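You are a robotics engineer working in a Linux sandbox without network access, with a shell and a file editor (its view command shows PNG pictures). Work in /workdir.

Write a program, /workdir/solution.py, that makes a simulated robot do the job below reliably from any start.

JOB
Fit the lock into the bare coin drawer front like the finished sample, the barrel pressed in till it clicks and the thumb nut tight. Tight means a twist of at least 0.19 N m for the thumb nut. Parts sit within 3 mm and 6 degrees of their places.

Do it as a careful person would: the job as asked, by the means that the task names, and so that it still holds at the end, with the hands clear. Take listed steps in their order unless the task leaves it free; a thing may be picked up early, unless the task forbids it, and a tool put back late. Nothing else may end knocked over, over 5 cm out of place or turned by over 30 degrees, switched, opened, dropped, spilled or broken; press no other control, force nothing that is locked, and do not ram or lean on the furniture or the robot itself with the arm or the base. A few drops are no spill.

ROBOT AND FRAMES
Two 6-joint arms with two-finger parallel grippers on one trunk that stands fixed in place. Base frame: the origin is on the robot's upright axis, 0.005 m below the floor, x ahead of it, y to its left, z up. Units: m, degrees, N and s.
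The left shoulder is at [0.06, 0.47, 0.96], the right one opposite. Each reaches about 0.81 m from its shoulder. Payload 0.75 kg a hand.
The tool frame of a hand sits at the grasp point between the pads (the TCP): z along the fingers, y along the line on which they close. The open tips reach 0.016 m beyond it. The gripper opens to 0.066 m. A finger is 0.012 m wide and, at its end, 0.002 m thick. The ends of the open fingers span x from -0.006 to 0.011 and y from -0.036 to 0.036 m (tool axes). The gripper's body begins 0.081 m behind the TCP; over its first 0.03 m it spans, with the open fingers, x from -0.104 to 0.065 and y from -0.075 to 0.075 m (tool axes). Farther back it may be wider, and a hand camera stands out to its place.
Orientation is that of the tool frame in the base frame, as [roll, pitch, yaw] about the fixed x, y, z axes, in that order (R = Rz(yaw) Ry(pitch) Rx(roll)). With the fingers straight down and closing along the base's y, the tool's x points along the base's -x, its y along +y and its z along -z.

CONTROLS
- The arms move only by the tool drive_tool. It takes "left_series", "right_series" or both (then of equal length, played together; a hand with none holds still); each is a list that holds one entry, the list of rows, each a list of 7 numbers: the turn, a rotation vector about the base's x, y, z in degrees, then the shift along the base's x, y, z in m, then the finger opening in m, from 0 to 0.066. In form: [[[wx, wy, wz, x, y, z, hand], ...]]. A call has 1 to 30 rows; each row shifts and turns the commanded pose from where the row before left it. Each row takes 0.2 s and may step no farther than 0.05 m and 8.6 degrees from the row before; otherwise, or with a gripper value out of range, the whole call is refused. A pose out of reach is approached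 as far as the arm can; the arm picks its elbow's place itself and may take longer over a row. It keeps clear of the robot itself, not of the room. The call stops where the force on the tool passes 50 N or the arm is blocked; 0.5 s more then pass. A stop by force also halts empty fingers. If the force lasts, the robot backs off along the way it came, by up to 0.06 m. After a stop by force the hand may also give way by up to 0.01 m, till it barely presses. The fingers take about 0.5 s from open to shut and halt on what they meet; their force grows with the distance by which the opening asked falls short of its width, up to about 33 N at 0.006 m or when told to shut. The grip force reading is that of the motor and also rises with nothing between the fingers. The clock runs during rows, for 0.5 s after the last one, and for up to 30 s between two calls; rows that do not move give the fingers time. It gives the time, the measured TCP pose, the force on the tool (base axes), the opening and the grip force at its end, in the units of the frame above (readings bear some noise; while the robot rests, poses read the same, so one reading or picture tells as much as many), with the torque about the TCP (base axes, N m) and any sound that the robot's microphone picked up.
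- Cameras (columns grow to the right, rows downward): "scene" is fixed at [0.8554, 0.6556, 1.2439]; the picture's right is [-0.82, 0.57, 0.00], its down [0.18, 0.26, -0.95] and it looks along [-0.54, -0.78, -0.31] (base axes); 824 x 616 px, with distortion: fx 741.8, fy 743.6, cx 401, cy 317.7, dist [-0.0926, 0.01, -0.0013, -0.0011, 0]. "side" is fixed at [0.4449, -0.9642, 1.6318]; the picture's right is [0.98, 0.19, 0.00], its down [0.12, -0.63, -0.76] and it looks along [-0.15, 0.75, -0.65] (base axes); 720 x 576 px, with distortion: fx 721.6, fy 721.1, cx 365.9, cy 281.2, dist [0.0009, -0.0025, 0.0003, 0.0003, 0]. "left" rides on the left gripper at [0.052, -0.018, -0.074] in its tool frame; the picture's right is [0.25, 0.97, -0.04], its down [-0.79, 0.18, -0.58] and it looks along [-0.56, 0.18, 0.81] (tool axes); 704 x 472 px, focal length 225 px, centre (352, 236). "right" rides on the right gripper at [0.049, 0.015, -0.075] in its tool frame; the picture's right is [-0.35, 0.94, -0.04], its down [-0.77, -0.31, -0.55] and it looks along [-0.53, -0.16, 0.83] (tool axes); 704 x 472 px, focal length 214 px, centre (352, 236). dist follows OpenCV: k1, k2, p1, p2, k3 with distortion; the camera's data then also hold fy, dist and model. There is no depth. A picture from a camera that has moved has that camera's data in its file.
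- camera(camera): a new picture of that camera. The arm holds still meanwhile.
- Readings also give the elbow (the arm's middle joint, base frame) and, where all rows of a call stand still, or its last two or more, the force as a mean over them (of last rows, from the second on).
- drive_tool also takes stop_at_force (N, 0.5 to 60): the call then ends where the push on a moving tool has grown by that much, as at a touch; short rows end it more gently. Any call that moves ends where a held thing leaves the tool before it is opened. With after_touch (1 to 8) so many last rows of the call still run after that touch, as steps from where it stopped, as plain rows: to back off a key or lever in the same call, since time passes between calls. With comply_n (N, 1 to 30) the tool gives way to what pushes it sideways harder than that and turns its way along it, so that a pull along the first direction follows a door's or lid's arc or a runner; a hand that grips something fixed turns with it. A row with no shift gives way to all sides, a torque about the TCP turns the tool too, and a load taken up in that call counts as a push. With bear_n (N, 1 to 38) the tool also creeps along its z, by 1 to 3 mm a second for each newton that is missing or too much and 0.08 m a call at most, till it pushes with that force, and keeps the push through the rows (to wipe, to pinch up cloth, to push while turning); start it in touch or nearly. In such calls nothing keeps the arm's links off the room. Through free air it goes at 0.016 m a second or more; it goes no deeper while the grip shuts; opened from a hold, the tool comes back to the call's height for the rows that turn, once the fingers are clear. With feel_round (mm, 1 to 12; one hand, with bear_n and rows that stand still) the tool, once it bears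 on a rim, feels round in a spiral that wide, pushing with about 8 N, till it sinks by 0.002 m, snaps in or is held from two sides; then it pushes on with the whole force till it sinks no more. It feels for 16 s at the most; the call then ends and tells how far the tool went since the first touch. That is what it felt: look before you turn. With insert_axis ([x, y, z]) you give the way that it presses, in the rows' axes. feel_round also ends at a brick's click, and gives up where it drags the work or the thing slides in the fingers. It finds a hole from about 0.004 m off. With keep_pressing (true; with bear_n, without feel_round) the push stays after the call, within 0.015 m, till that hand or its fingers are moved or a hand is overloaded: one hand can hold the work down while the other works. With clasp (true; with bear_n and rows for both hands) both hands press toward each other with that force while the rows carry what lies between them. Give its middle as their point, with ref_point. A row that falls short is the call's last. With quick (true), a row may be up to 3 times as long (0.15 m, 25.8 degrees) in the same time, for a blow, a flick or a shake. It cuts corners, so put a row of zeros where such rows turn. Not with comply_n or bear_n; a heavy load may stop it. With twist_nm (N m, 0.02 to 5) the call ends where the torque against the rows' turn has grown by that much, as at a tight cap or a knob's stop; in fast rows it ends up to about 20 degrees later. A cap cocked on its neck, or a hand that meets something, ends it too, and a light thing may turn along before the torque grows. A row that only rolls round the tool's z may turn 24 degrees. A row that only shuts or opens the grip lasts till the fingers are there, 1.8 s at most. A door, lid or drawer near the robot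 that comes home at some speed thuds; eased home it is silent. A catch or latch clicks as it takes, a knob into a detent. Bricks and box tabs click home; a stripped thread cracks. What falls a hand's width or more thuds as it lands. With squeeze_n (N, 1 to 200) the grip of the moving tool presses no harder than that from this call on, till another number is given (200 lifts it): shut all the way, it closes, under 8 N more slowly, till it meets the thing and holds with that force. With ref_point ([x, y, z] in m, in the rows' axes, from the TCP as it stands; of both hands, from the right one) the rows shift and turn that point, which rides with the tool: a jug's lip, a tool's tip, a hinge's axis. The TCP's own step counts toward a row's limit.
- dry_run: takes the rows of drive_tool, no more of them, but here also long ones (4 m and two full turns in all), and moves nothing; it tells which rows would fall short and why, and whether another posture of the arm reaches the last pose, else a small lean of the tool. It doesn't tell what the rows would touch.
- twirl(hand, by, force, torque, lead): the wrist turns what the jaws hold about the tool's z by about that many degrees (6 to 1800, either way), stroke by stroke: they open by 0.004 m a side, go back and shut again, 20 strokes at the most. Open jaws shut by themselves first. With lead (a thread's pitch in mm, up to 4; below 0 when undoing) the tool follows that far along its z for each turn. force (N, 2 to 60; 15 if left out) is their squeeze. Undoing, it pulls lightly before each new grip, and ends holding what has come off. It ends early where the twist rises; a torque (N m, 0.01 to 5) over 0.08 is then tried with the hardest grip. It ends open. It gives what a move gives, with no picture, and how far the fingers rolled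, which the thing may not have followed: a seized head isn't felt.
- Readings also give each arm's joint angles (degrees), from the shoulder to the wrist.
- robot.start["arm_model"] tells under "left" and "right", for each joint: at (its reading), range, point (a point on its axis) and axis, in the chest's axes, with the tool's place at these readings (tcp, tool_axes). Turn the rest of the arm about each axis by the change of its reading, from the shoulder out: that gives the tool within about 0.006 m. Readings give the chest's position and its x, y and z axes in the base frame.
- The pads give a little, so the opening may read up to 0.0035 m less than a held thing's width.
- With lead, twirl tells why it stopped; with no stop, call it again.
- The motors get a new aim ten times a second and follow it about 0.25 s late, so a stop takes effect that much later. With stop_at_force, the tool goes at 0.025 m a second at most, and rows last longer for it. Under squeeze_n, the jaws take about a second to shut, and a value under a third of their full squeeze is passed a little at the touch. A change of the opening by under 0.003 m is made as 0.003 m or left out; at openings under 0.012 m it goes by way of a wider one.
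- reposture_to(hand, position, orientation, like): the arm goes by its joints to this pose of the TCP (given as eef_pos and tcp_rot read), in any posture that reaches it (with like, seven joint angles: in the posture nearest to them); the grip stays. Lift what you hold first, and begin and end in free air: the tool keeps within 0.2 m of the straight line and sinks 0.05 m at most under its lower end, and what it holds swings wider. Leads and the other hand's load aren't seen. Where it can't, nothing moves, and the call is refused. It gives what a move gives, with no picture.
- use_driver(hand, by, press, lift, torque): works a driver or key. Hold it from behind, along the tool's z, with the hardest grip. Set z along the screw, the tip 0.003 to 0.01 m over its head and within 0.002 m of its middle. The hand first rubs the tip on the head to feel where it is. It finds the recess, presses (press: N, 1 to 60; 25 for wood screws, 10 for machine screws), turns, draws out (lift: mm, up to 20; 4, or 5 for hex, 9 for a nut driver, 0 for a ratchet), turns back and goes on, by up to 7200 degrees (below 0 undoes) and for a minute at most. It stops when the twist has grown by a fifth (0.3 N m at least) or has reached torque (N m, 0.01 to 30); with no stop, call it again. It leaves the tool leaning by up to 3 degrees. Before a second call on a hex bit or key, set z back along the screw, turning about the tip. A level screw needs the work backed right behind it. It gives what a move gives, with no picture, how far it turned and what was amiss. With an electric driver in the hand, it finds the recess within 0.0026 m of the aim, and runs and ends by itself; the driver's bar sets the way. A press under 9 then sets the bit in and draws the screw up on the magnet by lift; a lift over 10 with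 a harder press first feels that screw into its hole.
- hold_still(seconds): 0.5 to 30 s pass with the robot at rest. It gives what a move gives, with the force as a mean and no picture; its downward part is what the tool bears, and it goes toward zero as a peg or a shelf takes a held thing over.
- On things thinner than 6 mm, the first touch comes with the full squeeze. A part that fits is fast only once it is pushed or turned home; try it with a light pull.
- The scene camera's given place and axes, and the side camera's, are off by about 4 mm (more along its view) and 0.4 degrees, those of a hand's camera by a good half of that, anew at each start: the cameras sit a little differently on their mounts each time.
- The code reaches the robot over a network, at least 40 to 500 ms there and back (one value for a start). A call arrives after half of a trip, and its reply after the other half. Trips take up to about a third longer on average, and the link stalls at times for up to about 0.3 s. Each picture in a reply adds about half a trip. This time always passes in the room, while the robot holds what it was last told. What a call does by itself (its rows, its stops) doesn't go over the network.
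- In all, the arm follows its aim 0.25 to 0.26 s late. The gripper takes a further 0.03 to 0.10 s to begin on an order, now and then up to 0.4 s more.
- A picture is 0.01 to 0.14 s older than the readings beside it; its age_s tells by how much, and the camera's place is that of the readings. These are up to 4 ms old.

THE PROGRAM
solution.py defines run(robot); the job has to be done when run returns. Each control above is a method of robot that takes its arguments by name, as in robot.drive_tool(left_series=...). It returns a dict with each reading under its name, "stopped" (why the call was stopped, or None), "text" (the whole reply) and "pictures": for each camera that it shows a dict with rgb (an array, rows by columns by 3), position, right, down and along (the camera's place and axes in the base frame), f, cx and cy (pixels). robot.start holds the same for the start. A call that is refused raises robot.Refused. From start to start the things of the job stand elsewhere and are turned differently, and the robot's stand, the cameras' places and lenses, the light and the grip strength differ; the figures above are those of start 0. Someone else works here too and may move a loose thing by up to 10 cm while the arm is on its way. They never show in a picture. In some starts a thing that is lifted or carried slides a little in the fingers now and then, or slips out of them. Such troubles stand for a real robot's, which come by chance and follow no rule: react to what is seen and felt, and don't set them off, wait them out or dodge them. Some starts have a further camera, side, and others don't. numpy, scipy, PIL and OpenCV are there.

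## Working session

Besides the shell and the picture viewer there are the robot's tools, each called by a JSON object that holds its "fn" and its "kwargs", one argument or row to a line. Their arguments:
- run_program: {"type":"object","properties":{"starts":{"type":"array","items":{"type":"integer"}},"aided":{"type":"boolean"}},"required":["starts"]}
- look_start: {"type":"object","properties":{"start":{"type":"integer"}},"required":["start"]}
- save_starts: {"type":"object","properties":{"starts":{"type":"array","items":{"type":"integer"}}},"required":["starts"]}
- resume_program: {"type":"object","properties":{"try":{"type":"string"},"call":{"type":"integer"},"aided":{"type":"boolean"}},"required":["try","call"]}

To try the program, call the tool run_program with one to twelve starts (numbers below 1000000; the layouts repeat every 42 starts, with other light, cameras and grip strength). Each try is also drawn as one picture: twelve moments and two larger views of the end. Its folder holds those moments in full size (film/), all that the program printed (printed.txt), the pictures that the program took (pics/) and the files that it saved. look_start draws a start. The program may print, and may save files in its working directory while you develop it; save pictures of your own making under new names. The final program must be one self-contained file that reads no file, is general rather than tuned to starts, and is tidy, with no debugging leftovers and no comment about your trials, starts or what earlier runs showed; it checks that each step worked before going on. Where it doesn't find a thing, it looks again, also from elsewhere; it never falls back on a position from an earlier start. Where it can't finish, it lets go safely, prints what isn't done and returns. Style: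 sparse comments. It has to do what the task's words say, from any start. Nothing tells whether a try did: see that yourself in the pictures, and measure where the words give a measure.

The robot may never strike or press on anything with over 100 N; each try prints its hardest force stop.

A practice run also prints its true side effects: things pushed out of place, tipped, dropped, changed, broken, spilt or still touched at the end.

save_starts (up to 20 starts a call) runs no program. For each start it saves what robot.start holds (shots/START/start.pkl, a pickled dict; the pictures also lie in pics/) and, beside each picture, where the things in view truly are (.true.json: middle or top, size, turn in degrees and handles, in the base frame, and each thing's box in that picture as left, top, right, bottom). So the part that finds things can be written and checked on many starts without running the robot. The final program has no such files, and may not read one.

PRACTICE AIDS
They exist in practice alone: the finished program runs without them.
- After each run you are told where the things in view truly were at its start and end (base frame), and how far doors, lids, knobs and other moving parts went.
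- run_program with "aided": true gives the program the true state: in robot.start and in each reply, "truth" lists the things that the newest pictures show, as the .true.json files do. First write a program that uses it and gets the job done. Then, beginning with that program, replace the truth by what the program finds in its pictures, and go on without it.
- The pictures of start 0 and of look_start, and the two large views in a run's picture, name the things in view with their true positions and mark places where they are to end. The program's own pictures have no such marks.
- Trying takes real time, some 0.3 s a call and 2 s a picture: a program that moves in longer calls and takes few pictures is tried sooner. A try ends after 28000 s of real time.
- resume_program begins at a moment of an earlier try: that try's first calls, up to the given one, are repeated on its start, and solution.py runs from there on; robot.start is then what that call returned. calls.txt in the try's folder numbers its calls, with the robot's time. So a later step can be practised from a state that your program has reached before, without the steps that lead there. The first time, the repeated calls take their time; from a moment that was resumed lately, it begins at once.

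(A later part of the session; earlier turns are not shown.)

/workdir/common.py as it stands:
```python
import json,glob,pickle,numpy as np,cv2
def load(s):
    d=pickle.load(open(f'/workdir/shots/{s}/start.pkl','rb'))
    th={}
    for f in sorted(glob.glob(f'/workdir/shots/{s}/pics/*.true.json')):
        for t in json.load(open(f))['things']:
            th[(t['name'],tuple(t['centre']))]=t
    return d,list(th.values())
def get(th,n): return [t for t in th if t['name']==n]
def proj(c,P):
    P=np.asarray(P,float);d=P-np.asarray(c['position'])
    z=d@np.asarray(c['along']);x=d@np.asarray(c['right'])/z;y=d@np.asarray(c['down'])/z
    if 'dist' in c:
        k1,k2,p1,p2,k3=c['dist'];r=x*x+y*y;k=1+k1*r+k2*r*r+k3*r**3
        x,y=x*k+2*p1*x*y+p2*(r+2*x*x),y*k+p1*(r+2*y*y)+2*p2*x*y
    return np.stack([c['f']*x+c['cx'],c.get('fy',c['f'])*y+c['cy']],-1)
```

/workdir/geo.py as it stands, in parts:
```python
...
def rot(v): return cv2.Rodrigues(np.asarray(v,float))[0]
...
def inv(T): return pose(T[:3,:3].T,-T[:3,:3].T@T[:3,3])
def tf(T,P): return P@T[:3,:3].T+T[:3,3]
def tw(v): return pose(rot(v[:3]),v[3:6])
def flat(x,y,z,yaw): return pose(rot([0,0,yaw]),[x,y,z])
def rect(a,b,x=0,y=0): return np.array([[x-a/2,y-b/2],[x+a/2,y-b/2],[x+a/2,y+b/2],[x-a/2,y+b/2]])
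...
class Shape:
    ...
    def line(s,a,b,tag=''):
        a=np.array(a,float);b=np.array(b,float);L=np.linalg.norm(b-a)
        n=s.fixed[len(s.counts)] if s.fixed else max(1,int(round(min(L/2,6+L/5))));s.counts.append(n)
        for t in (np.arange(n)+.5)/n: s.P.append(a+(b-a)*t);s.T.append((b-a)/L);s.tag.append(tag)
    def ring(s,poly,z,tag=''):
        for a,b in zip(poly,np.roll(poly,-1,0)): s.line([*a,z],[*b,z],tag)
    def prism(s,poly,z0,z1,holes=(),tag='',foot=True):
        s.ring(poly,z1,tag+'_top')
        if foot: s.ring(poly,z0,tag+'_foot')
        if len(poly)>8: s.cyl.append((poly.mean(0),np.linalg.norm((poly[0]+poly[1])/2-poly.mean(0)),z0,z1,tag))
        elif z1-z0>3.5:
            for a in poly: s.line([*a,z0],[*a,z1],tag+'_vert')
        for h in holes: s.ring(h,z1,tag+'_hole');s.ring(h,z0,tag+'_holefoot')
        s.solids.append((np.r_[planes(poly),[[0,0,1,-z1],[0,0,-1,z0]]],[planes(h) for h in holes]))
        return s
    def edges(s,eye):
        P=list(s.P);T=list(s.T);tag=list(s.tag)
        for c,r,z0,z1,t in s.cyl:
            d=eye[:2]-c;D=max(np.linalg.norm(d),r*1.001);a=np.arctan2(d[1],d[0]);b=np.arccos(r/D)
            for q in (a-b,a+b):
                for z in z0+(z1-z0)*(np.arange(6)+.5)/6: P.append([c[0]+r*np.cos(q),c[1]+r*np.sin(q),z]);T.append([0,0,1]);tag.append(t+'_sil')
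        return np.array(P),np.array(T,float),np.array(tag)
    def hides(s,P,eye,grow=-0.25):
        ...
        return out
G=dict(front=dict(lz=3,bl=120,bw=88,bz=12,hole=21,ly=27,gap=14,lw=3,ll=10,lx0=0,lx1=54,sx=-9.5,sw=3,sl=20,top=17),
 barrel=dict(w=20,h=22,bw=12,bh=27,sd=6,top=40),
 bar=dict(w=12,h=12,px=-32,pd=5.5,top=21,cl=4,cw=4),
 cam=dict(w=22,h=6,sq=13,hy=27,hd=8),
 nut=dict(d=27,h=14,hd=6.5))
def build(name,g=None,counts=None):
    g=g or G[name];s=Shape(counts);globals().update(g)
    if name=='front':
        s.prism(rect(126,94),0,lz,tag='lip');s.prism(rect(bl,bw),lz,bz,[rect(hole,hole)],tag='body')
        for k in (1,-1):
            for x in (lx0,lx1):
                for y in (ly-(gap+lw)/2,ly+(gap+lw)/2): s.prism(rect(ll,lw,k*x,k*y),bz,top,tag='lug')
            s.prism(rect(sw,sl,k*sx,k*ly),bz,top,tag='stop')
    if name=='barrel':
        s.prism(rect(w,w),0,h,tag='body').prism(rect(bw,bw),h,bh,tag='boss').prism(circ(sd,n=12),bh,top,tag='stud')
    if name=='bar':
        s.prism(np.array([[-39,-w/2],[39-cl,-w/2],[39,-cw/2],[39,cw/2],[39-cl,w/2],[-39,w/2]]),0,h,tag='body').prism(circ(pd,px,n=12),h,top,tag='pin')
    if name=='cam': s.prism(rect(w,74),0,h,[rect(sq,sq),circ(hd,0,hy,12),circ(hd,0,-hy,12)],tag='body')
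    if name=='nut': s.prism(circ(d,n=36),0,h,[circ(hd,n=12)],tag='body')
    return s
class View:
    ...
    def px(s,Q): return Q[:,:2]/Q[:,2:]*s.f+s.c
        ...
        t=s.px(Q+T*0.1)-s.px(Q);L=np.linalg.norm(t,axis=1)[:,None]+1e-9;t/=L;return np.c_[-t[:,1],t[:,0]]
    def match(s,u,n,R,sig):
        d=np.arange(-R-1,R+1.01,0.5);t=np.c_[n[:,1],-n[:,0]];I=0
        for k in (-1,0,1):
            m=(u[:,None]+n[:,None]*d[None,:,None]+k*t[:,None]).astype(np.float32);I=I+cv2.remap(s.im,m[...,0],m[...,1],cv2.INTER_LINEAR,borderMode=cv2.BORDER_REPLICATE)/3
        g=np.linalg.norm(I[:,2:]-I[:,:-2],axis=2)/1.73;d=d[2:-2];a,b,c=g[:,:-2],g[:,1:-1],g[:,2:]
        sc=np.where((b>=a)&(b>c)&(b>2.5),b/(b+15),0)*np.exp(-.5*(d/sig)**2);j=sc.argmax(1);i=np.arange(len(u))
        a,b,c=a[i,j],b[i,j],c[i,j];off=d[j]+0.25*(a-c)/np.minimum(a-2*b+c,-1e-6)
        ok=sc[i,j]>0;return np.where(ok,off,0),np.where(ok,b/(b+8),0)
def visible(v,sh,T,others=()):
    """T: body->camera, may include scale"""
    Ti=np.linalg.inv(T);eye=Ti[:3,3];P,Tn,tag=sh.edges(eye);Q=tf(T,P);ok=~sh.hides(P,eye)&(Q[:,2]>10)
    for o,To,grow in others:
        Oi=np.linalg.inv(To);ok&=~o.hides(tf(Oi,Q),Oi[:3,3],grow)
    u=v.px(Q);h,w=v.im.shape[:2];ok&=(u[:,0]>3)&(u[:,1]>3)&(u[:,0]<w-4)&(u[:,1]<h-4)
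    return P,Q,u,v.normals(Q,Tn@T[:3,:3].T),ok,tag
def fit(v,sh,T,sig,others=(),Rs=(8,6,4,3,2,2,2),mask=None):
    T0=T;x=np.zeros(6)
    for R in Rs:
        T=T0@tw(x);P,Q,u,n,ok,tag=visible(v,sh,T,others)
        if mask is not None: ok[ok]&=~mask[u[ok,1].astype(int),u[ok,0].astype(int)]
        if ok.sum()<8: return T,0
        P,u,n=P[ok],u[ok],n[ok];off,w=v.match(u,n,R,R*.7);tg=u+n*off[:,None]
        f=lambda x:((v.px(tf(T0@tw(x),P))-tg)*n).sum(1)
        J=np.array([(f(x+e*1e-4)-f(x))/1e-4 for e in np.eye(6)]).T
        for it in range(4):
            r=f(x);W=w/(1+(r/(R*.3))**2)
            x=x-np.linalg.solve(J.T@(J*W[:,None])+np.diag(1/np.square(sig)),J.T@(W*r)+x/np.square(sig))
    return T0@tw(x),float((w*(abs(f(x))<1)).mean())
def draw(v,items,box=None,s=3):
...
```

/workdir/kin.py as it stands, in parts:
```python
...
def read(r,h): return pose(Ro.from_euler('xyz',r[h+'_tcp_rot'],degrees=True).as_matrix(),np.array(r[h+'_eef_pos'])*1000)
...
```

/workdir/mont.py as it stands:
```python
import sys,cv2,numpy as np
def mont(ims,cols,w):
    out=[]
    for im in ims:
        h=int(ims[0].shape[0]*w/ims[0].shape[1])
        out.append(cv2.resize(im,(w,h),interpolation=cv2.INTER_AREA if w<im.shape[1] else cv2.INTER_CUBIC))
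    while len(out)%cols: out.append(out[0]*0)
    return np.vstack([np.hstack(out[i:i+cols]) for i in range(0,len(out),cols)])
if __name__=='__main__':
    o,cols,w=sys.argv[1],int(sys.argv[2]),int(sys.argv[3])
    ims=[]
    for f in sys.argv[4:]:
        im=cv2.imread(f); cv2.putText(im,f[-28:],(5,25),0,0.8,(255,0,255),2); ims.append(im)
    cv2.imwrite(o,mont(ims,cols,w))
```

View /workdir/tmp/c.png

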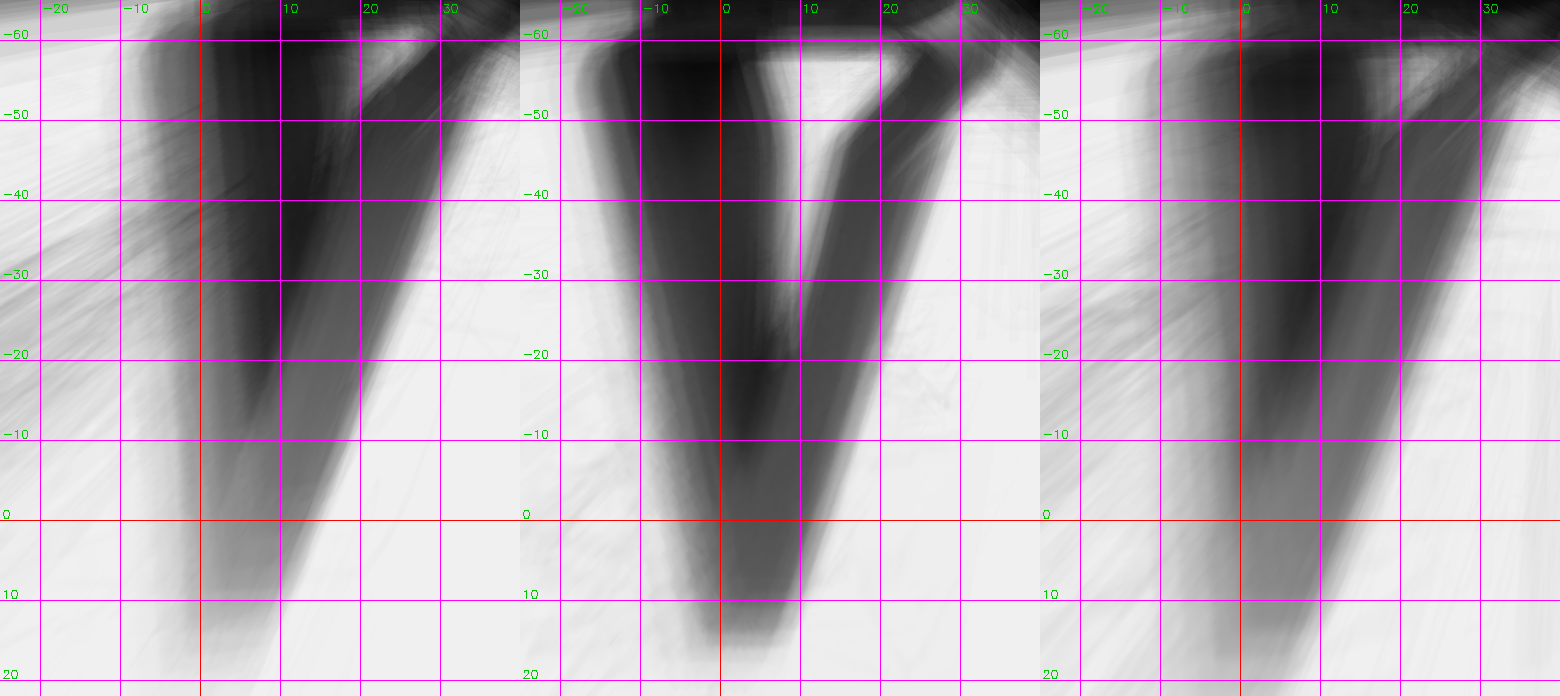

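```bash
cd /workdir; cat >> geo.py <<'E'
G['finger']=dict(xa=6.5,xb=-2,zt=15.5,y0=0,y1=3,t0=2,t1=18,xa1=20,xb1=-18)
def fingers(w,g=None,counts=None):
    g=g or G['finger'];globals().update({k:v for k,v in g.items()});s=Shape(counts)
    from scipy.spatial import ConvexHull
    for k in (1,-1):
        f=lambda x,y,z:np.array([x,k*(w/2+y),z])
        A0,A1,B0,B1,C0,C1=f(xa,y0,zt),f(xa1,y1,-45),f(xb,y0,zt),f(xb1,y1,-45),f(xa,t0,zt),f(xa1,t1,-45)
        s.line(A0,B0,'tip');s.line(A0,B0,'tip');s.line(A0,C0,'end');s.line(B0,B1,'far');s.line(C0,C0*.4+C1*.6,'outer');s.line(A0,A0*.4+A1*.6,'near')
        s.solids.append((ConvexHull([A0,A1,B0,B1,C0,C1,f(xb,t0,zt),f(xb1,t1,-45)]).equations,[]))
        s.solids.append((ConvexHull([f(x,y,z) for x,z in ((xa1,-45),(28,-52),(30,-58),(27,-63),(-18,-63),(xb1,-45.1)) for y in (y1+.5,t1+3)]).equations,[]))
    return s
def bundle(obs,g,mk,sig,Rs,gsig=3,fixed=()):
    """obs: dicts v,T0,x,group,others,arg ; left-multiplied if 'left'"""
    keys=[k for k in g if k not in fixed];g=dict(g);g0=dict(g);groups=sorted({o['group'] for o in obs});X={k:np.zeros(6) for k in groups};n=len(keys)
    Tof=lambda o,x:tw(x)@o['T0'] if o.get('left') else o['T0']@tw(x)
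    for R in Rs:
        N=n+6*len(groups);H=np.zeros((N,N));b=np.zeros(N);cache={};res={}
        for o in obs:
            a=o.get('arg')
            if a not in cache:
                sh=mk(a,g,None);cache[a]=(sh,[mk(a,{**g,k:g[k]+1e-3},sh.counts) for k in keys])
            sh,ds=cache[a];v=o['v'];x=X[o['group']];T=Tof(o,x);P,Q,u,nn,ok,tag=visible(v,sh,T,o.get('others',()))
            if ok.sum()<8: o['score']=0;continue
            eye=np.linalg.inv(T)[:3,3];P,u,nn=P[ok],u[ok],nn[ok];off,w=v.match(u,nn,R,R*.7)
            J=[((v.px(tf(T,d.edges(eye)[0][ok]))-u)*nn).sum(1)/1e-3 for d in ds]+[((v.px(tf(Tof(o,x+e*1e-4),P))-u)*nn).sum(1)/1e-4 for e in np.eye(6)]
            J=np.array(J).T;W=w*w/(1+(off/(R*.35))**2)*(2/R)**2;i=np.r_[:n,n+6*groups.index(o['group'])+np.arange(6)]
            H[np.ix_(i,i)]+=J.T@(J*W[:,None]);b[i]+=J.T@(W*off);o['score']=(w*(abs(off)<1)).mean()
            for t,a,c in zip(tag[ok],off,w): res.setdefault(t,[]).append((abs(a),c*(abs(a)<1)))
        pr=np.r_[np.full(n,1/gsig**2),np.tile(1/np.square(sig),len(groups))];x=np.r_[[g[k]-g0[k] for k in keys],np.concatenate([X[k] for k in groups])]
        d=np.linalg.solve(H+np.diag(pr),b-pr*x)
        for k,a in zip(keys,d): g[k]+=a
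        for i,k in enumerate(groups): X[k]+=d[n+6*i:n+6*i+6]
    for o in obs: o['T']=Tof(o,X[o['group']]);o['x']=X[o['group']]
    print({k:round(float(a),2) for k,a in g.items()});print({str(t):(len(a),round(float(np.median(np.array(a)[:,0])),2),round(float(np.mean(a,0)[1]),2)) for t,a in res.items()})
    return g
E
cat > t6.py <<'E'
from kin import *
from common import load
from mont import mont
import pickle
obs=[]
for s in range(46):
    d,_=load(s)
    for h in('left','right'):
        v=View(d['pictures'][h]);obs.append(dict(v=v,T0=inv(v.T)@read(d,h),left=1,group=(s,h),arg=66))
start,log=pickle.load(open('runs/006_start5/log.pkl','rb'))
for e in log:
    h=e['h']
    if 'pic' in e and e['r'][h+'_width']<.06:
        obs.append(dict(v=View(e['pic']),T0=[o for o in obs if o['group']==(5,h)][0]['T0'],left=1,group=(5,h),arg=e['r'][h+'_width']*1000))
for o in obs: o['v'].im=np.minimum(o['v'].im,110)
g=bundle(obs,G['finger'],fingers,[.003,.003,.003,1.5,1.5,2.5],[20,20,16,12,12,8,8,6,4,4,3,2,2,2])
X=np.array([o['x'] for o in obs[:92]])*[57,57,57,1,1,1];print(X.mean(0).round(2),X.std(0).round(2),abs(X).max(0).round(1));print(np.sort([o['score'] for o in obs]).round(2)[::8])
cv2.imwrite('tmp/c.png',mont([draw(o['v'],[(fingers(o['arg'],g),o['T'],())],np.array([220,150,260,200]),2) for o in [obs[i] for i in (0,3,93,96,-1,-2)]],3,520))
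E
python3 t6.py
```

```text
{'xa': 8.12, 'xb': -1.65, 'zt': 15.38, 'y0': 0.18, 'y1': 5.74, 't0': 0.27, 't1': 12.92, 'xa1': 26.29, 'xb1': -22.79}
{'tip': (2042, 0.21, 0.79), 'end': (206, 0.71, 0.52), 'far': (3848, 0.25, 0.79), 'outer': (2884, 0.48, 0.46), 'near': (2884, 0.25, 0.42)}
[-0.01 -0.01 -0.01 -0.33 -0.    0.01] [0.05 0.06 0.16 1.46 1.34 2.9 ] [0.1 0.2 0.3 4.5 3.5 7.5]
[0.37 0.53 0.56 0.58 0.6  0.6  0.62 0.63 0.64 0.65 0.66 0.67 0.68]
```

View /workdir/tmp/c.png

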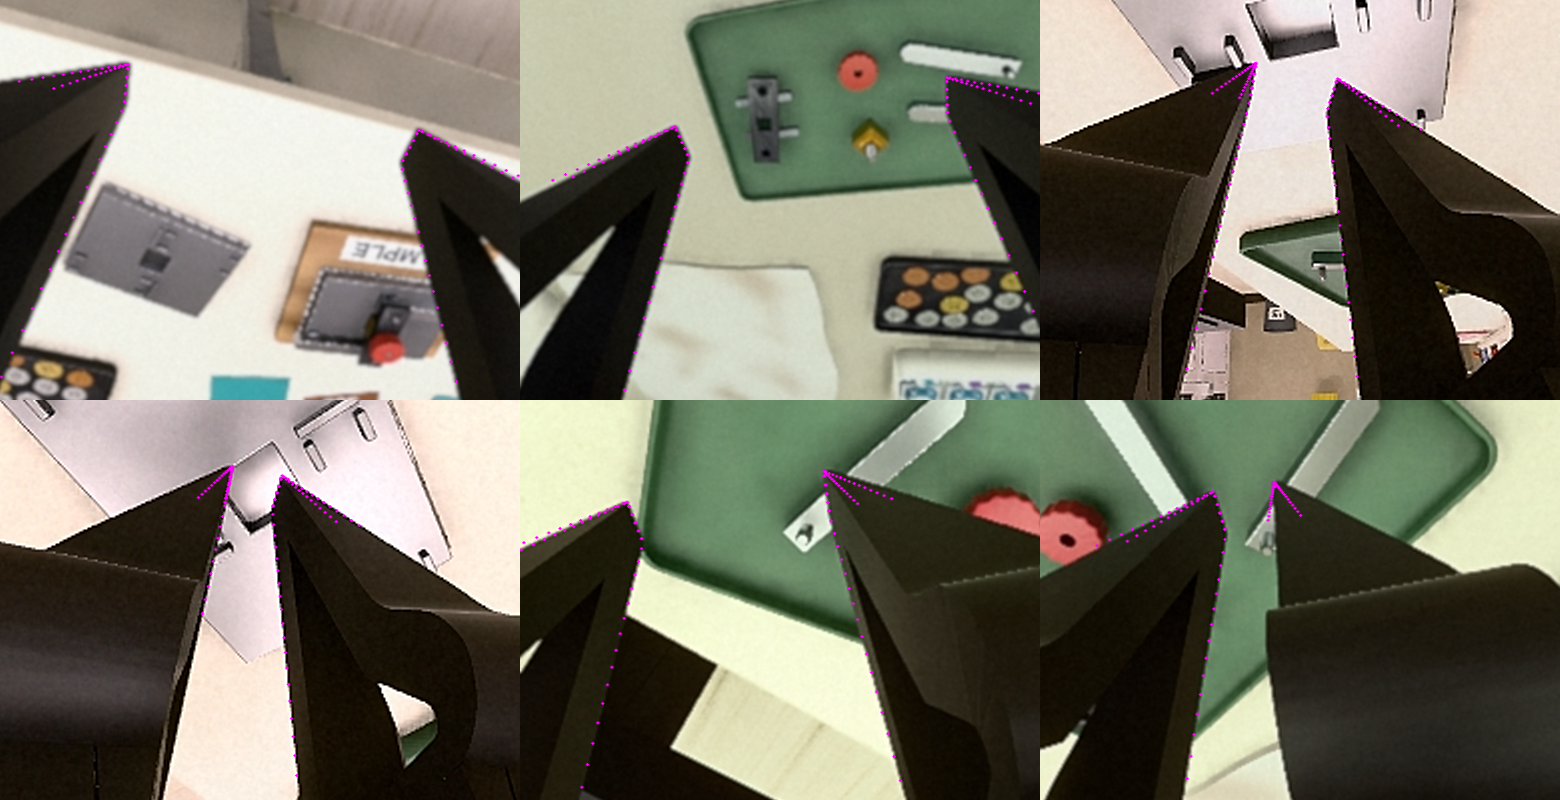

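```bash
cd /workdir; sed -i "s/G\['finger'\]=dict(.*/G['finger']=dict(xa=7.5,xb=-2,zt=15.5,y0=0,y1=5.5,t0=1,t1=26,xa1=21,xb1=-22)/" geo.py; python3 t6.py
cat >> geo.py <<'E'
def field(im):
    gx=cv2.Sobel(im,cv2.CV_32F,1,0)/8;gy=cv2.Sobel(im,cv2.CV_32F,0,1)/8
    a=(gx*gx-gy*gy).mean(2);b=2*(gx*gy).mean(2);m=(gx*gx+gy*gy).mean(2)
    return (a+1j*b)/(m+9+.3*cv2.GaussianBlur(m,(0,0),3))
def search(v,sh,k,c,rad,yaws,res=1.0,top=4):
    from scipy import fft
    P=np.array(sh.P)*k;T=np.array(sh.T);tag=np.array(sh.tag);use=np.array([t.endswith(('top','hole')) and not t.startswith('lip') for t in tag]);P,T=P[use],T[use]
    r=np.linalg.norm(P[:,:2],axis=1).max();n=fft.next_fast_len(int(2*(rad+r)/res));gr=(np.arange(n)-n//2)*res;X,Y=np.meshgrid(gr,gr);F={}
    for z in np.unique(P[:,2].round(2)):
        Q=tf(inv(v.T),np.c_[X.ravel(),Y.ravel(),np.full(n*n,z)]+c);Q[:,2]=np.maximum(Q[:,2],1);u=v.px(Q).reshape(n,n,2).astype(np.float32)
        F[z]=fft.fft2(field(cv2.GaussianBlur(cv2.remap(v.im,u[...,0],u[...,1],1,borderMode=cv2.BORDER_REPLICATE),(0,0),.7))*(cv2.remap(np.ones(v.im.shape[:2],np.float32),u[...,0],u[...,1],1)))
    best=np.full((n,n),-1.);by=np.zeros((n,n))
    for a in yaws:
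        R=rot([0,0,a]);p=np.round(P@R.T/res).astype(int);t=T@R.T;e=-(t[:,0]+1j*t[:,1])**2;S=0
        for z in F:
            m=P[:,2].round(2)==z;K=np.zeros((n,n),np.complex64);np.add.at(K,(p[m,1],p[m,0]),e[m]);S=S+F[z]*np.conj(fft.fft2(K))
        S=fft.ifft2(S).real/len(P);by[S>best]=a;best=np.maximum(best,S)
    best[np.hypot(X,Y)>rad]=-1;out=[]
    for i in range(top):
        j=np.unravel_index(best.argmax(),best.shape);out.append((best[j],flat(c[0]+X[j],c[1]+Y[j],c[2],by[j])));best[np.hypot(X-X[j],Y-Y[j])<4]=-1
    return out
E
cat > t7.py <<'E'
from kin import *
from mont import mont
import pickle,glob
G['front'].update(hole=22.5,ll=8,lw=2,sw=2,sx=-9,lx0=-1,lx1=54,gap=15,sl=21)
obs=[];sh=build('front');rng=np.random.default_rng(0)
for f in ['runs/006_start5/log.pkl','runs/007_start11/log.pkl']:
    start,log=pickle.load(open(f,'rb'));t=[t for t in start['truth'] if 'front' in t['name']][0];k=t['size'][0]/.126;S=np.diag([k,k,k,1])
    for i,e in enumerate(log):
        if 'pic' not in e or e['h']!='left' or np.linalg.norm(e['cmd'][:2,3]-1000*np.array(t['centre'][:2]))>60 or ('007' in f and i%8): continue
        v=View(e['pic']);C=inv(v.T)@read(e['r'],'left');oth=[(fingers(e['r']['left_width']*1000),C,2)]
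        c=search(v,sh,k,np.array([*t['centre'][:2],t['foot_top_z'][0]])*1000,25,np.radians(t['yaw']+np.arange(-8,9,2)),1.5,2)
        T,sc=max((fit(v,sh,inv(v.T)@T@S@tw(rng.normal(size=6)*[.03,.03,0,0,0,3]),[.1,.1,.1,20,20,20],oth) for _,T in c for j in range(5)),key=lambda a:a[1])
        obs.append(dict(v=v,T0=T,group=len(obs),others=oth));print('%.2f %.2f'%(c[0][0],sc),end='; ')
g=bundle(obs,G['front'],lambda a,g,c:build('front',g,c),[.1,.1,.1,20,20,20],[6,6,4,4,4,3,3,3,2,2,2,2]);print([round(float(o['score']),2) for o in obs])
a=mont([draw(o['v'],[(build('front',g),o['T'],o['others'])],780) for o in [obs[i] for i in (5,-1)]],2,780)
cv2.imwrite('tmp/c.png',np.vstack([a,cv2.imread('tmp/c.png')[400:]]))
E
python3 t7.py
```

```text
{'xa': 6.26, 'xb': -8.64, 'zt': 16.49, 'y0': 5.6, 'y1': 5.72, 't0': 4.16, 't1': 11.26, 'xa1': 26.52, 'xb1': -22.66}
{'end': (206, 0.58, 0.57), 'far': (956, 0.23, 0.62), 'outer': (2884, 0.41, 0.59), 'near': (2884, 0.32, 0.54), 'tip': (10, 0.0, 0.07)}
[-0.01 -0.01  0.01 -0.16 -0.05 -0.12] [0.06 0.05 0.08 1.44 1.18 1.91] [0.2 0.1 0.2 4.2 3.6 5.3]
[0.3  0.46 0.5  0.53 0.55 0.56 0.58 0.59 0.6  0.62 0.63 0.65 0.67]
0.37 0.68; 0.36 0.50; 0.33 0.49; 0.46 0.69; 0.26 0.55; 0.25 0.53; 0.42 0.71; 0.28 0.58; 0.33 0.64; 0.31 0.64; 0.25 0.71; 0.39 0.55; 0.44 0.65; 0.45 0.65; 0.45 0.66; 0.41 0.65; 0.44 0.66; 0.41 0.64; 0.45 0.64; {'lz': 2.48, 'bl': 121.13, 'bw': 88.66, 'bz': 10.64, 'hole': 22.23, 'ly': 27.1, 'gap': 14.49, 'lw': 1.7, 'll': 8.87, 'lx0': -1.51, 'lx1': 54.14, 'sx': -9.23, 'sw': 0.01, 'sl': 19.07, 'top': 15.02}
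{'lip_top': (946, 0.42, 0.74), 'lip_foot': (661, 0.43, 0.72), 'body_top': (1702, 0.32, 0.7), 'body_foot': (300, 0.46, 0.74), 'body_vert': (124, 0.45, 0.59), 'body_hole': (723, 0.25, 0.75), 'body_holefoot': (358, 0.21, 0.67), 'lug_top': (1388, 0.35, 0.66), 'lug_foot': (817, 0.46, 0.68), 'lug_vert': (975, 0.49, 0.59), 'stop_top': (770, 0.33, 0.72), 'stop_foot': (794, 0.41, 0.67), 'stop_vert': (284, 0.52, 0.6)}
[0.69, 0.72, 0.51, 0.75, 0.59, 0.61, 0.79, 0.6, 0.74, 0.75, 0.69, 0.66, 0.68, 0.68, 0.74, 0.71, 0.69, 0.69, 0.68]
```

View /workdir/tmp/c.png

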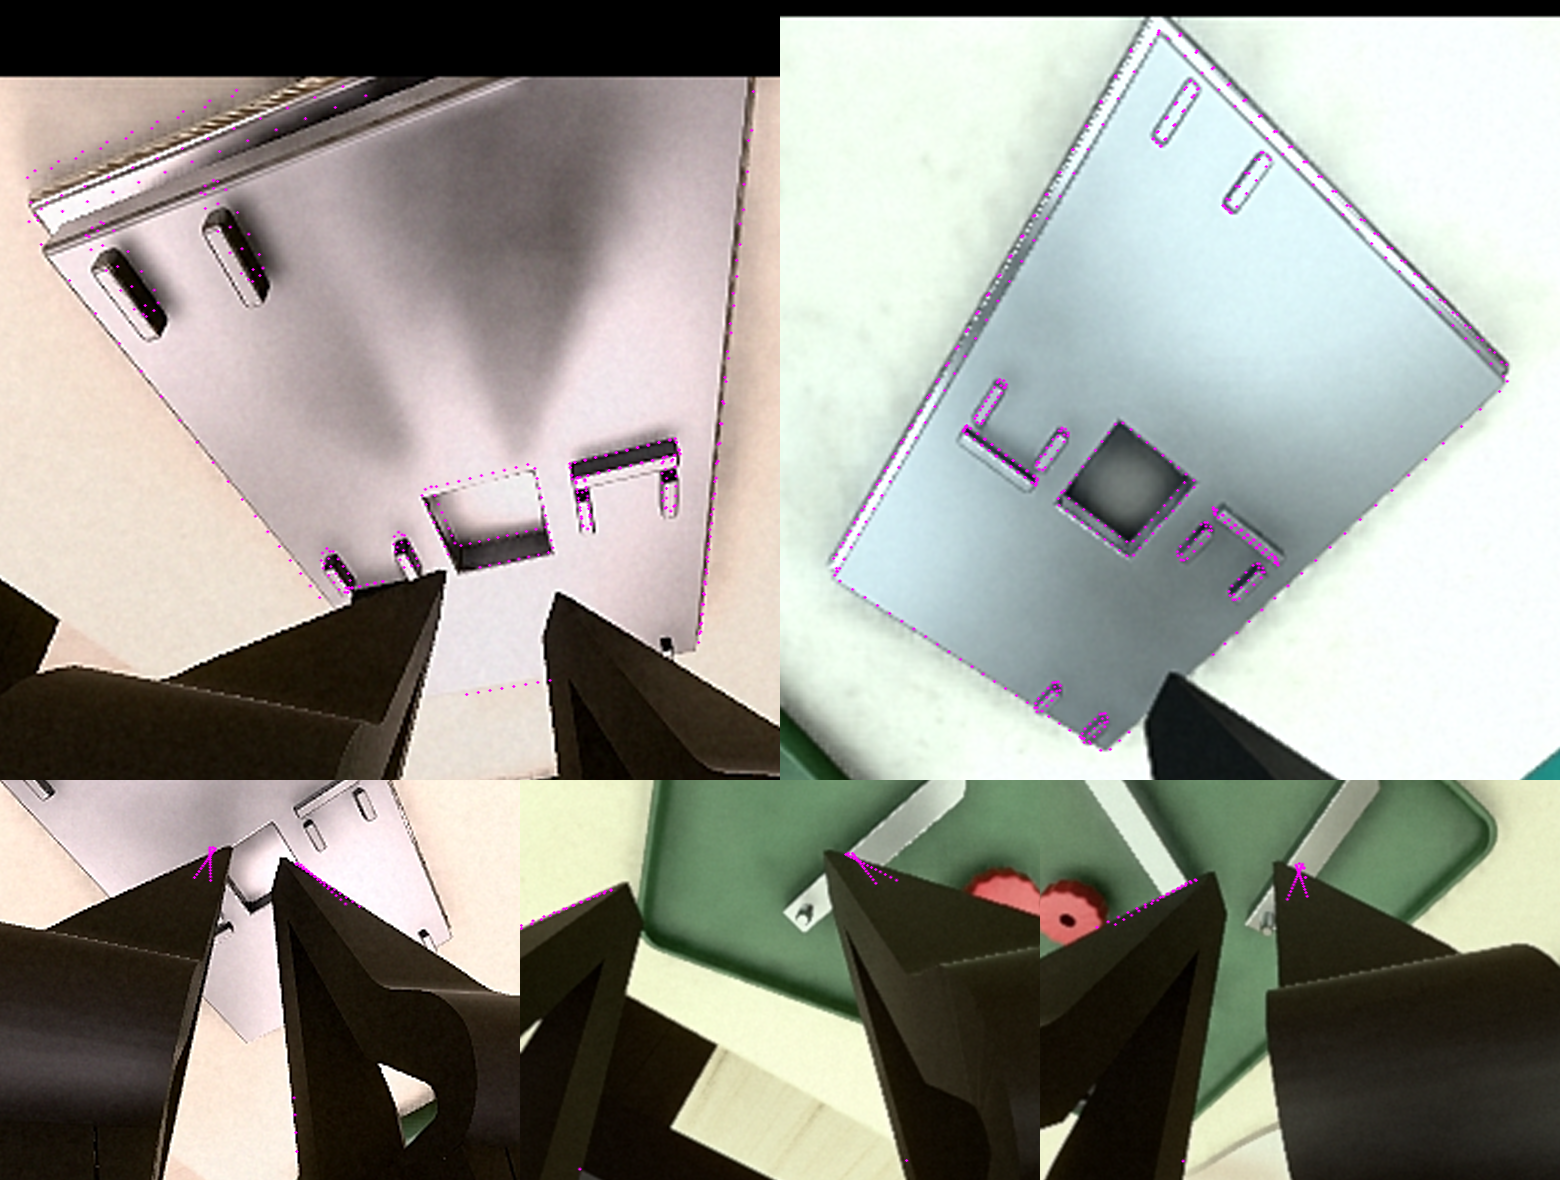

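```bash
cd /workdir; python3 - <<'E'
s=open('geo.py').read()
s=s.replace("s.T.append((b-a)/L)","s.T.append((b-a)/n/2)").replace("T.append([0,0,1])","T.append([0,0,(z1-z0)/12])")
s=s.replace("e=-(t[:,0]+1j*t[:,1])**2;","e=-(t[:,0]+1j*t[:,1])**2;e/=abs(e);")
i=s.index("    def match(");j=s.index("def fit(")
s=s[:i]+'''    def match(s,u,n,R,sig):
        from scipy.ndimage import maximum_filter1d as mx
        clear=n[:,2:];n=n[:,:2]
        d=np.arange(-R-7,R+7.01,0.5);t=np.c_[n[:,1],-n[:,0]];I=0
        for k in (-1.5,-.5,.5,1.5):
            m=(u[:,None]+n[:,None]*d[None,:,None]+k*t[:,None]).astype(np.float32);I=I+cv2.remap(s.im,m[...,0],m[...,1],cv2.INTER_LINEAR,borderMode=cv2.BORDER_REPLICATE)/4
        g=np.linalg.norm(I[:,2:]-I[:,:-2],axis=2)/1.73;L=g.shape[1];at=lambda k:g[:,13+k:L-13+k];d=d[14:-14];a,b,c=at(-1),at(0),at(1)
        busy=np.zeros_like(b)
        for side,sg in enumerate((-1,1)):
            for k in range(3,13): busy=np.maximum(busy,at(sg*k)*(clear[:,side:side+1]>k/2+1.5))
        near=mx(g,11,axis=1)[:,13:-13]
        q=np.where((b>=a)&(b>c),b*b/(.75*b*b+1.5*busy**2+.25*near**2+16),0)
        sc=q*np.exp(-.5*(d/sig)**2);j=sc.argmax(1);i=np.arange(len(u))
        a,b,c=a[i,j],b[i,j],c[i,j];off=d[j]+0.25*(a-c)/np.minimum(a-2*b+c,-1e-6)
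        ok=sc[i,j]>0;return np.where(ok,off,0),q[i,j]
def visible(v,sh,T,others=()):
    Ti=np.linalg.inv(T);eye=Ti[:3,3];P,Tn,tag=sh.edges(eye);Q=tf(T,P);ok=~sh.hides(P,eye)&(Q[:,2]>10)
    u=v.px(Q);e=v.px(tf(T,P+Tn))-u;L=np.linalg.norm(e,axis=1);n=np.c_[-e[:,1],e[:,0]]/(L[:,None]+1e-9)
    U,E,N=u[ok],e[ok],n[ok];D=U[None]-U[:,None];cr=lambda a,b:a[...,0]*b[...,1]-a[...,1]*b[...,0]
    den=cr(N[:,None],E[None])+1e-12;d=cr(D,E[None])/den;hit=abs(cr(D,N[:,None])/den)<1.1
    clear=np.zeros((len(P),2));clear[ok]=np.c_[np.where(hit&(d<-.4),-d,99).min(1,initial=99),np.where(hit&(d>.4),d,99).min(1,initial=99)]
    ok&=(clear.max(1)>3.5)&(L>.5)
    for o,To,grow in others:
        Oi=np.linalg.inv(To);ok&=~o.hides(tf(Oi,Q),Oi[:3,3],grow)
    h,w=v.im.shape[:2];ok&=(u[:,0]>3)&(u[:,1]>3)&(u[:,0]<w-4)&(u[:,1]<h-4)
    ok&=~(np.array([t[:3] in('lug','sto','lip') or t=='body_foot' and sh.tag[0]=='lip_top' for t in tag])&(clear.max(1)*Q[:,2]/v.f[0]<6))
    return P,Q,u,np.c_[n,clear],ok,tag
'''+s[j:]
s=s.replace("off,w=v.match(u,n,R,R*.7);tg=","off,w=v.match(u,n,R,R*.7);n=n[:,:2];tg=").replace("off,w=v.match(u,nn,R,R*.7)\n","off,w=v.match(u,nn,R,R*.7);nn=nn[:,:2]\n")
s=s.replace("s.line(A0,C0,'end');","").replace(";s.line(A0,A0*.4+A1*.6,'near')","").replace("t1=26,xa1=21","t1=21,xa1=22")
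s=s.replace("lz=3,bl=120,bw=88,bz=12,hole=21,ly=27,gap=14,lw=3,ll=10,lx0=0,lx1=54,sx=-9.5,sw=3,sl=20,top=17","lz=3,l0=1,bl=120,bw=88,bz=12.5,hole=22.2,ly=27,gap=14,lw=2.5,ll=8,ll1=10,lx0=-1.5,lx1=54,sx=-9,sw=2.5,sl=20,top=16.6,hz=4,hb=21")
s=s.replace("s.prism(rect(126,94),0,lz,tag='lip');s.prism(rect(bl,bw),lz,bz,[rect(hole,hole)],tag='body')","s.prism(rect(126,94),l0,lz,tag='lip');s.prism(rect(bl,bw),hz,bz,[rect(hole,hole)],tag='body',foot=False);s.ring(rect(hb,hb),hz,'floor')")
s=s.replace("for h in holes: s.ring(h,z1,tag+'_hole');s.ring(h,z0,tag+'_holefoot')","for h in holes:\n            s.ring(h,z1,tag+'_hole')\n            if foot: s.ring(h,z0,tag+'_holefoot')")
s=s.replace("for x in (lx0,lx1):","for x,l in ((lx0,ll),(lx1,ll1)):").replace("rect(ll,lw,k*x,k*y)","rect(l,lw,k*x,k*y)")
open('geo.py','w').write(s)
s=open('t7.py').read()
s=s.replace("G['front'].update(hole=22.5,ll=8,lw=2,sw=2,sx=-9,lx0=-1,lx1=54,gap=15,sl=21)\n","").replace("oth) for _,T","oth,(16,10,6,4,3,2,2)) for _,T")
open('t7.py','w').write(s)
E
python3 t6.py; python3 t7.py
```

```text
{'xa': 7.48, 'xb': -1.48, 'zt': 15.03, 'y0': 0.05, 'y1': 5.96, 't0': 2.73, 't1': 28.94, 'xa1': 19.88, 'xb1': -23.27}
{'tip': (1636, 0.19, 0.88), 'far': (3858, 0.21, 0.86), 'outer': (2884, 0.19, 0.88)}
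[-0.    0.   -0.02 -0.36  0.01  0.04] [0.04 0.06 0.12 1.47 1.41 2.97] [0.1 0.2 0.3 4.5 3.7 7.8]
[0.66 0.79 0.82 0.84 0.85 0.86 0.87 0.89 0.9  0.91 0.91 0.92 0.94]
0.36 0.49; 0.36 0.53; 0.30 0.57; 0.42 0.63; 0.26 0.55; 0.25 0.51; 0.41 0.54; 0.29 0.51; 0.33 0.51; 0.31 0.51; 0.25 0.65; 0.39 0.61; 0.42 0.54; 0.45 0.51; 0.42 0.55; 0.39 0.57; 0.44 0.51; 0.37 0.53; 0.44 0.52; Traceback (most recent call last):
  File "/workdir/t7.py", line 13, in <module>
    g=bundle(obs,G['front'],lambda a,g,c:build('front',g,c),[.1,.1,.1,20,20,20],[6,6,4,4,4,3,3,3,2,2,2,2]);print([round(float(o['score']),2) for o in obs])
  File "/workdir/geo.py", line 154, in bundle
    sh=mk(a,g,None);cache[a]=(sh,[mk(a,{**g,k:g[k]+1e-3},sh.counts) for k in keys])
                                  ~~^^^^^^^^^^^^^^^^^^^^^^^^^^^^^^^
  File "/workdir/t7.py", line 13, in <lambda>
    g=bundle(obs,G['front'],lambda a,g,c:build('front',g,c),[.1,.1,.1,20,20,20],[6,6,4,4,4,3,3,3,2,2,2,2]);print([round(float(o['score']),2) for o in obs])
                                         ~~~~~^^^^^^^^^^^^^
  File "/workdir/geo.py", line 65, in build
    for y in (ly-(gap+lw)/2,ly+(gap+lw)/2): s.prism(rect(l,lw,k*x,k*y),bz,top,tag='lug')
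                                            ~~~~~~~^^^^^^^^^^^^^^^^^^^^^^^^^^^^^^^^^^^^^
  File "/workdir/geo.py", line 31, in prism
    for a in poly: s.line([*a,z0],[*a,z1],tag+'_vert')
                   ~~~~~~^^^^^^^^^^^^^^^^^^^^^^^^^^^^^
  File "/workdir/geo.py", line 22, in line
    n=s.fixed[len(s.counts)] if s.fixed else max(1,int(round(min(L/2,6+L/5))));s.counts.append(n)
      ~~~~~~~^^^^^^^^^^^^^^^
IndexError: list index out of range
```

View /workdir/tmp/c.png

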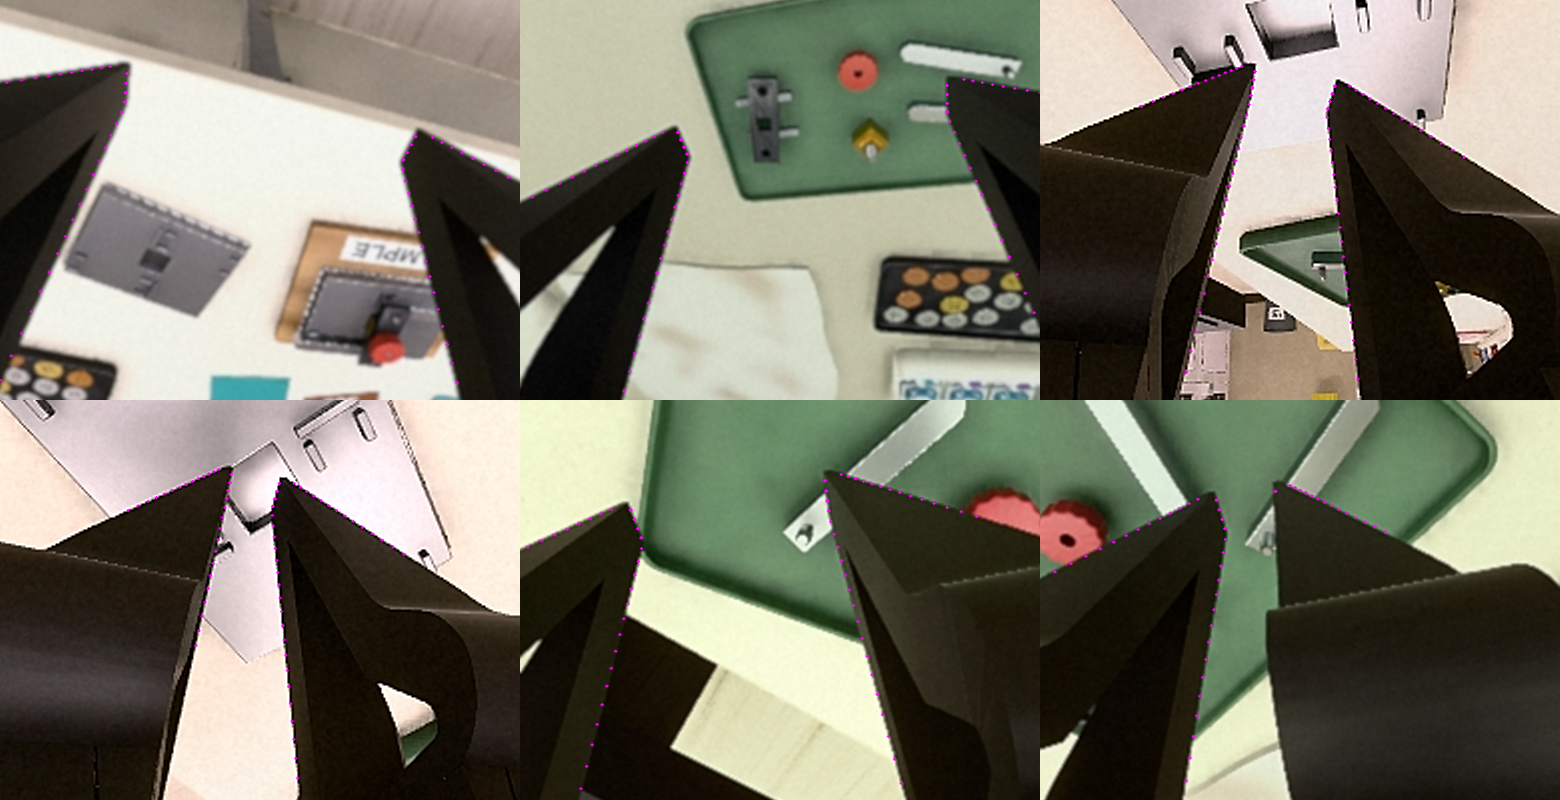

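```bash
cd /workdir; sed -i "s/G\['finger'\]=dict(.*/G['finger']=dict(xa=7.48,xb=-1.48,zt=15.03,y0=0.05,y1=5.96,t0=2.73,t1=28.94,xa1=19.88,xb1=-23.27)/; s/elif z1-z0>3.5:/elif tag!='lip':/" geo.py; sed -i "s/np.vstack(\[a,cv2.imread('tmp\/c.png')\[400:\]\])/a/; s/(5,-1)\]\],2,780/(1,5,8)]],3,640/; s/\],780) for/],640) for/" t7.py; python3 t7.py
```

```text
0.36 0.49; 0.36 0.53; 0.30 0.56; 0.42 0.63; 0.26 0.57; 0.25 0.52; 0.41 0.54; 0.29 0.52; 0.33 0.51; 0.31 0.51; 0.25 0.65; 0.39 0.61; 0.42 0.54; 0.45 0.51; 0.42 0.55; 0.39 0.56; 0.44 0.51; 0.37 0.53; 0.44 0.52; {'lz': 5.23, 'l0': 1.48, 'bl': 120.41, 'bw': 87.97, 'bz': 11.28, 'hole': 22.22, 'ly': 27.31, 'gap': 13.58, 'lw': 2.7, 'll': 8.18, 'll1': 8.72, 'lx0': -1.45, 'lx1': 54.18, 'sx': -9.17, 'sw': 0.46, 'sl': 19.13, 'top': 15.39, 'hz': 4.0, 'hb': 21.0}
{'lip_top': (1111, 0.37, 0.62), 'lip_foot': (286, 0.64, 0.47), 'body_top': (1693, 0.3, 0.61), 'body_vert': (73, 0.58, 0.44), 'body_hole': (724, 0.26, 0.74), 'lug_top': (686, 0.57, 0.45), 'lug_foot': (755, 0.23, 0.74), 'lug_vert': (439, 0.35, 0.73), 'stop_top': (297, 0.26, 0.83), 'stop_foot': (314, 0.42, 0.51), 'stop_vert': (166, 0.33, 0.64)}
[0.62, 0.6, 0.68, 0.63, 0.64, 0.56, 0.68, 0.64, 0.67, 0.64, 0.63, 0.7, 0.65, 0.59, 0.66, 0.66, 0.59, 0.55, 0.57]
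```

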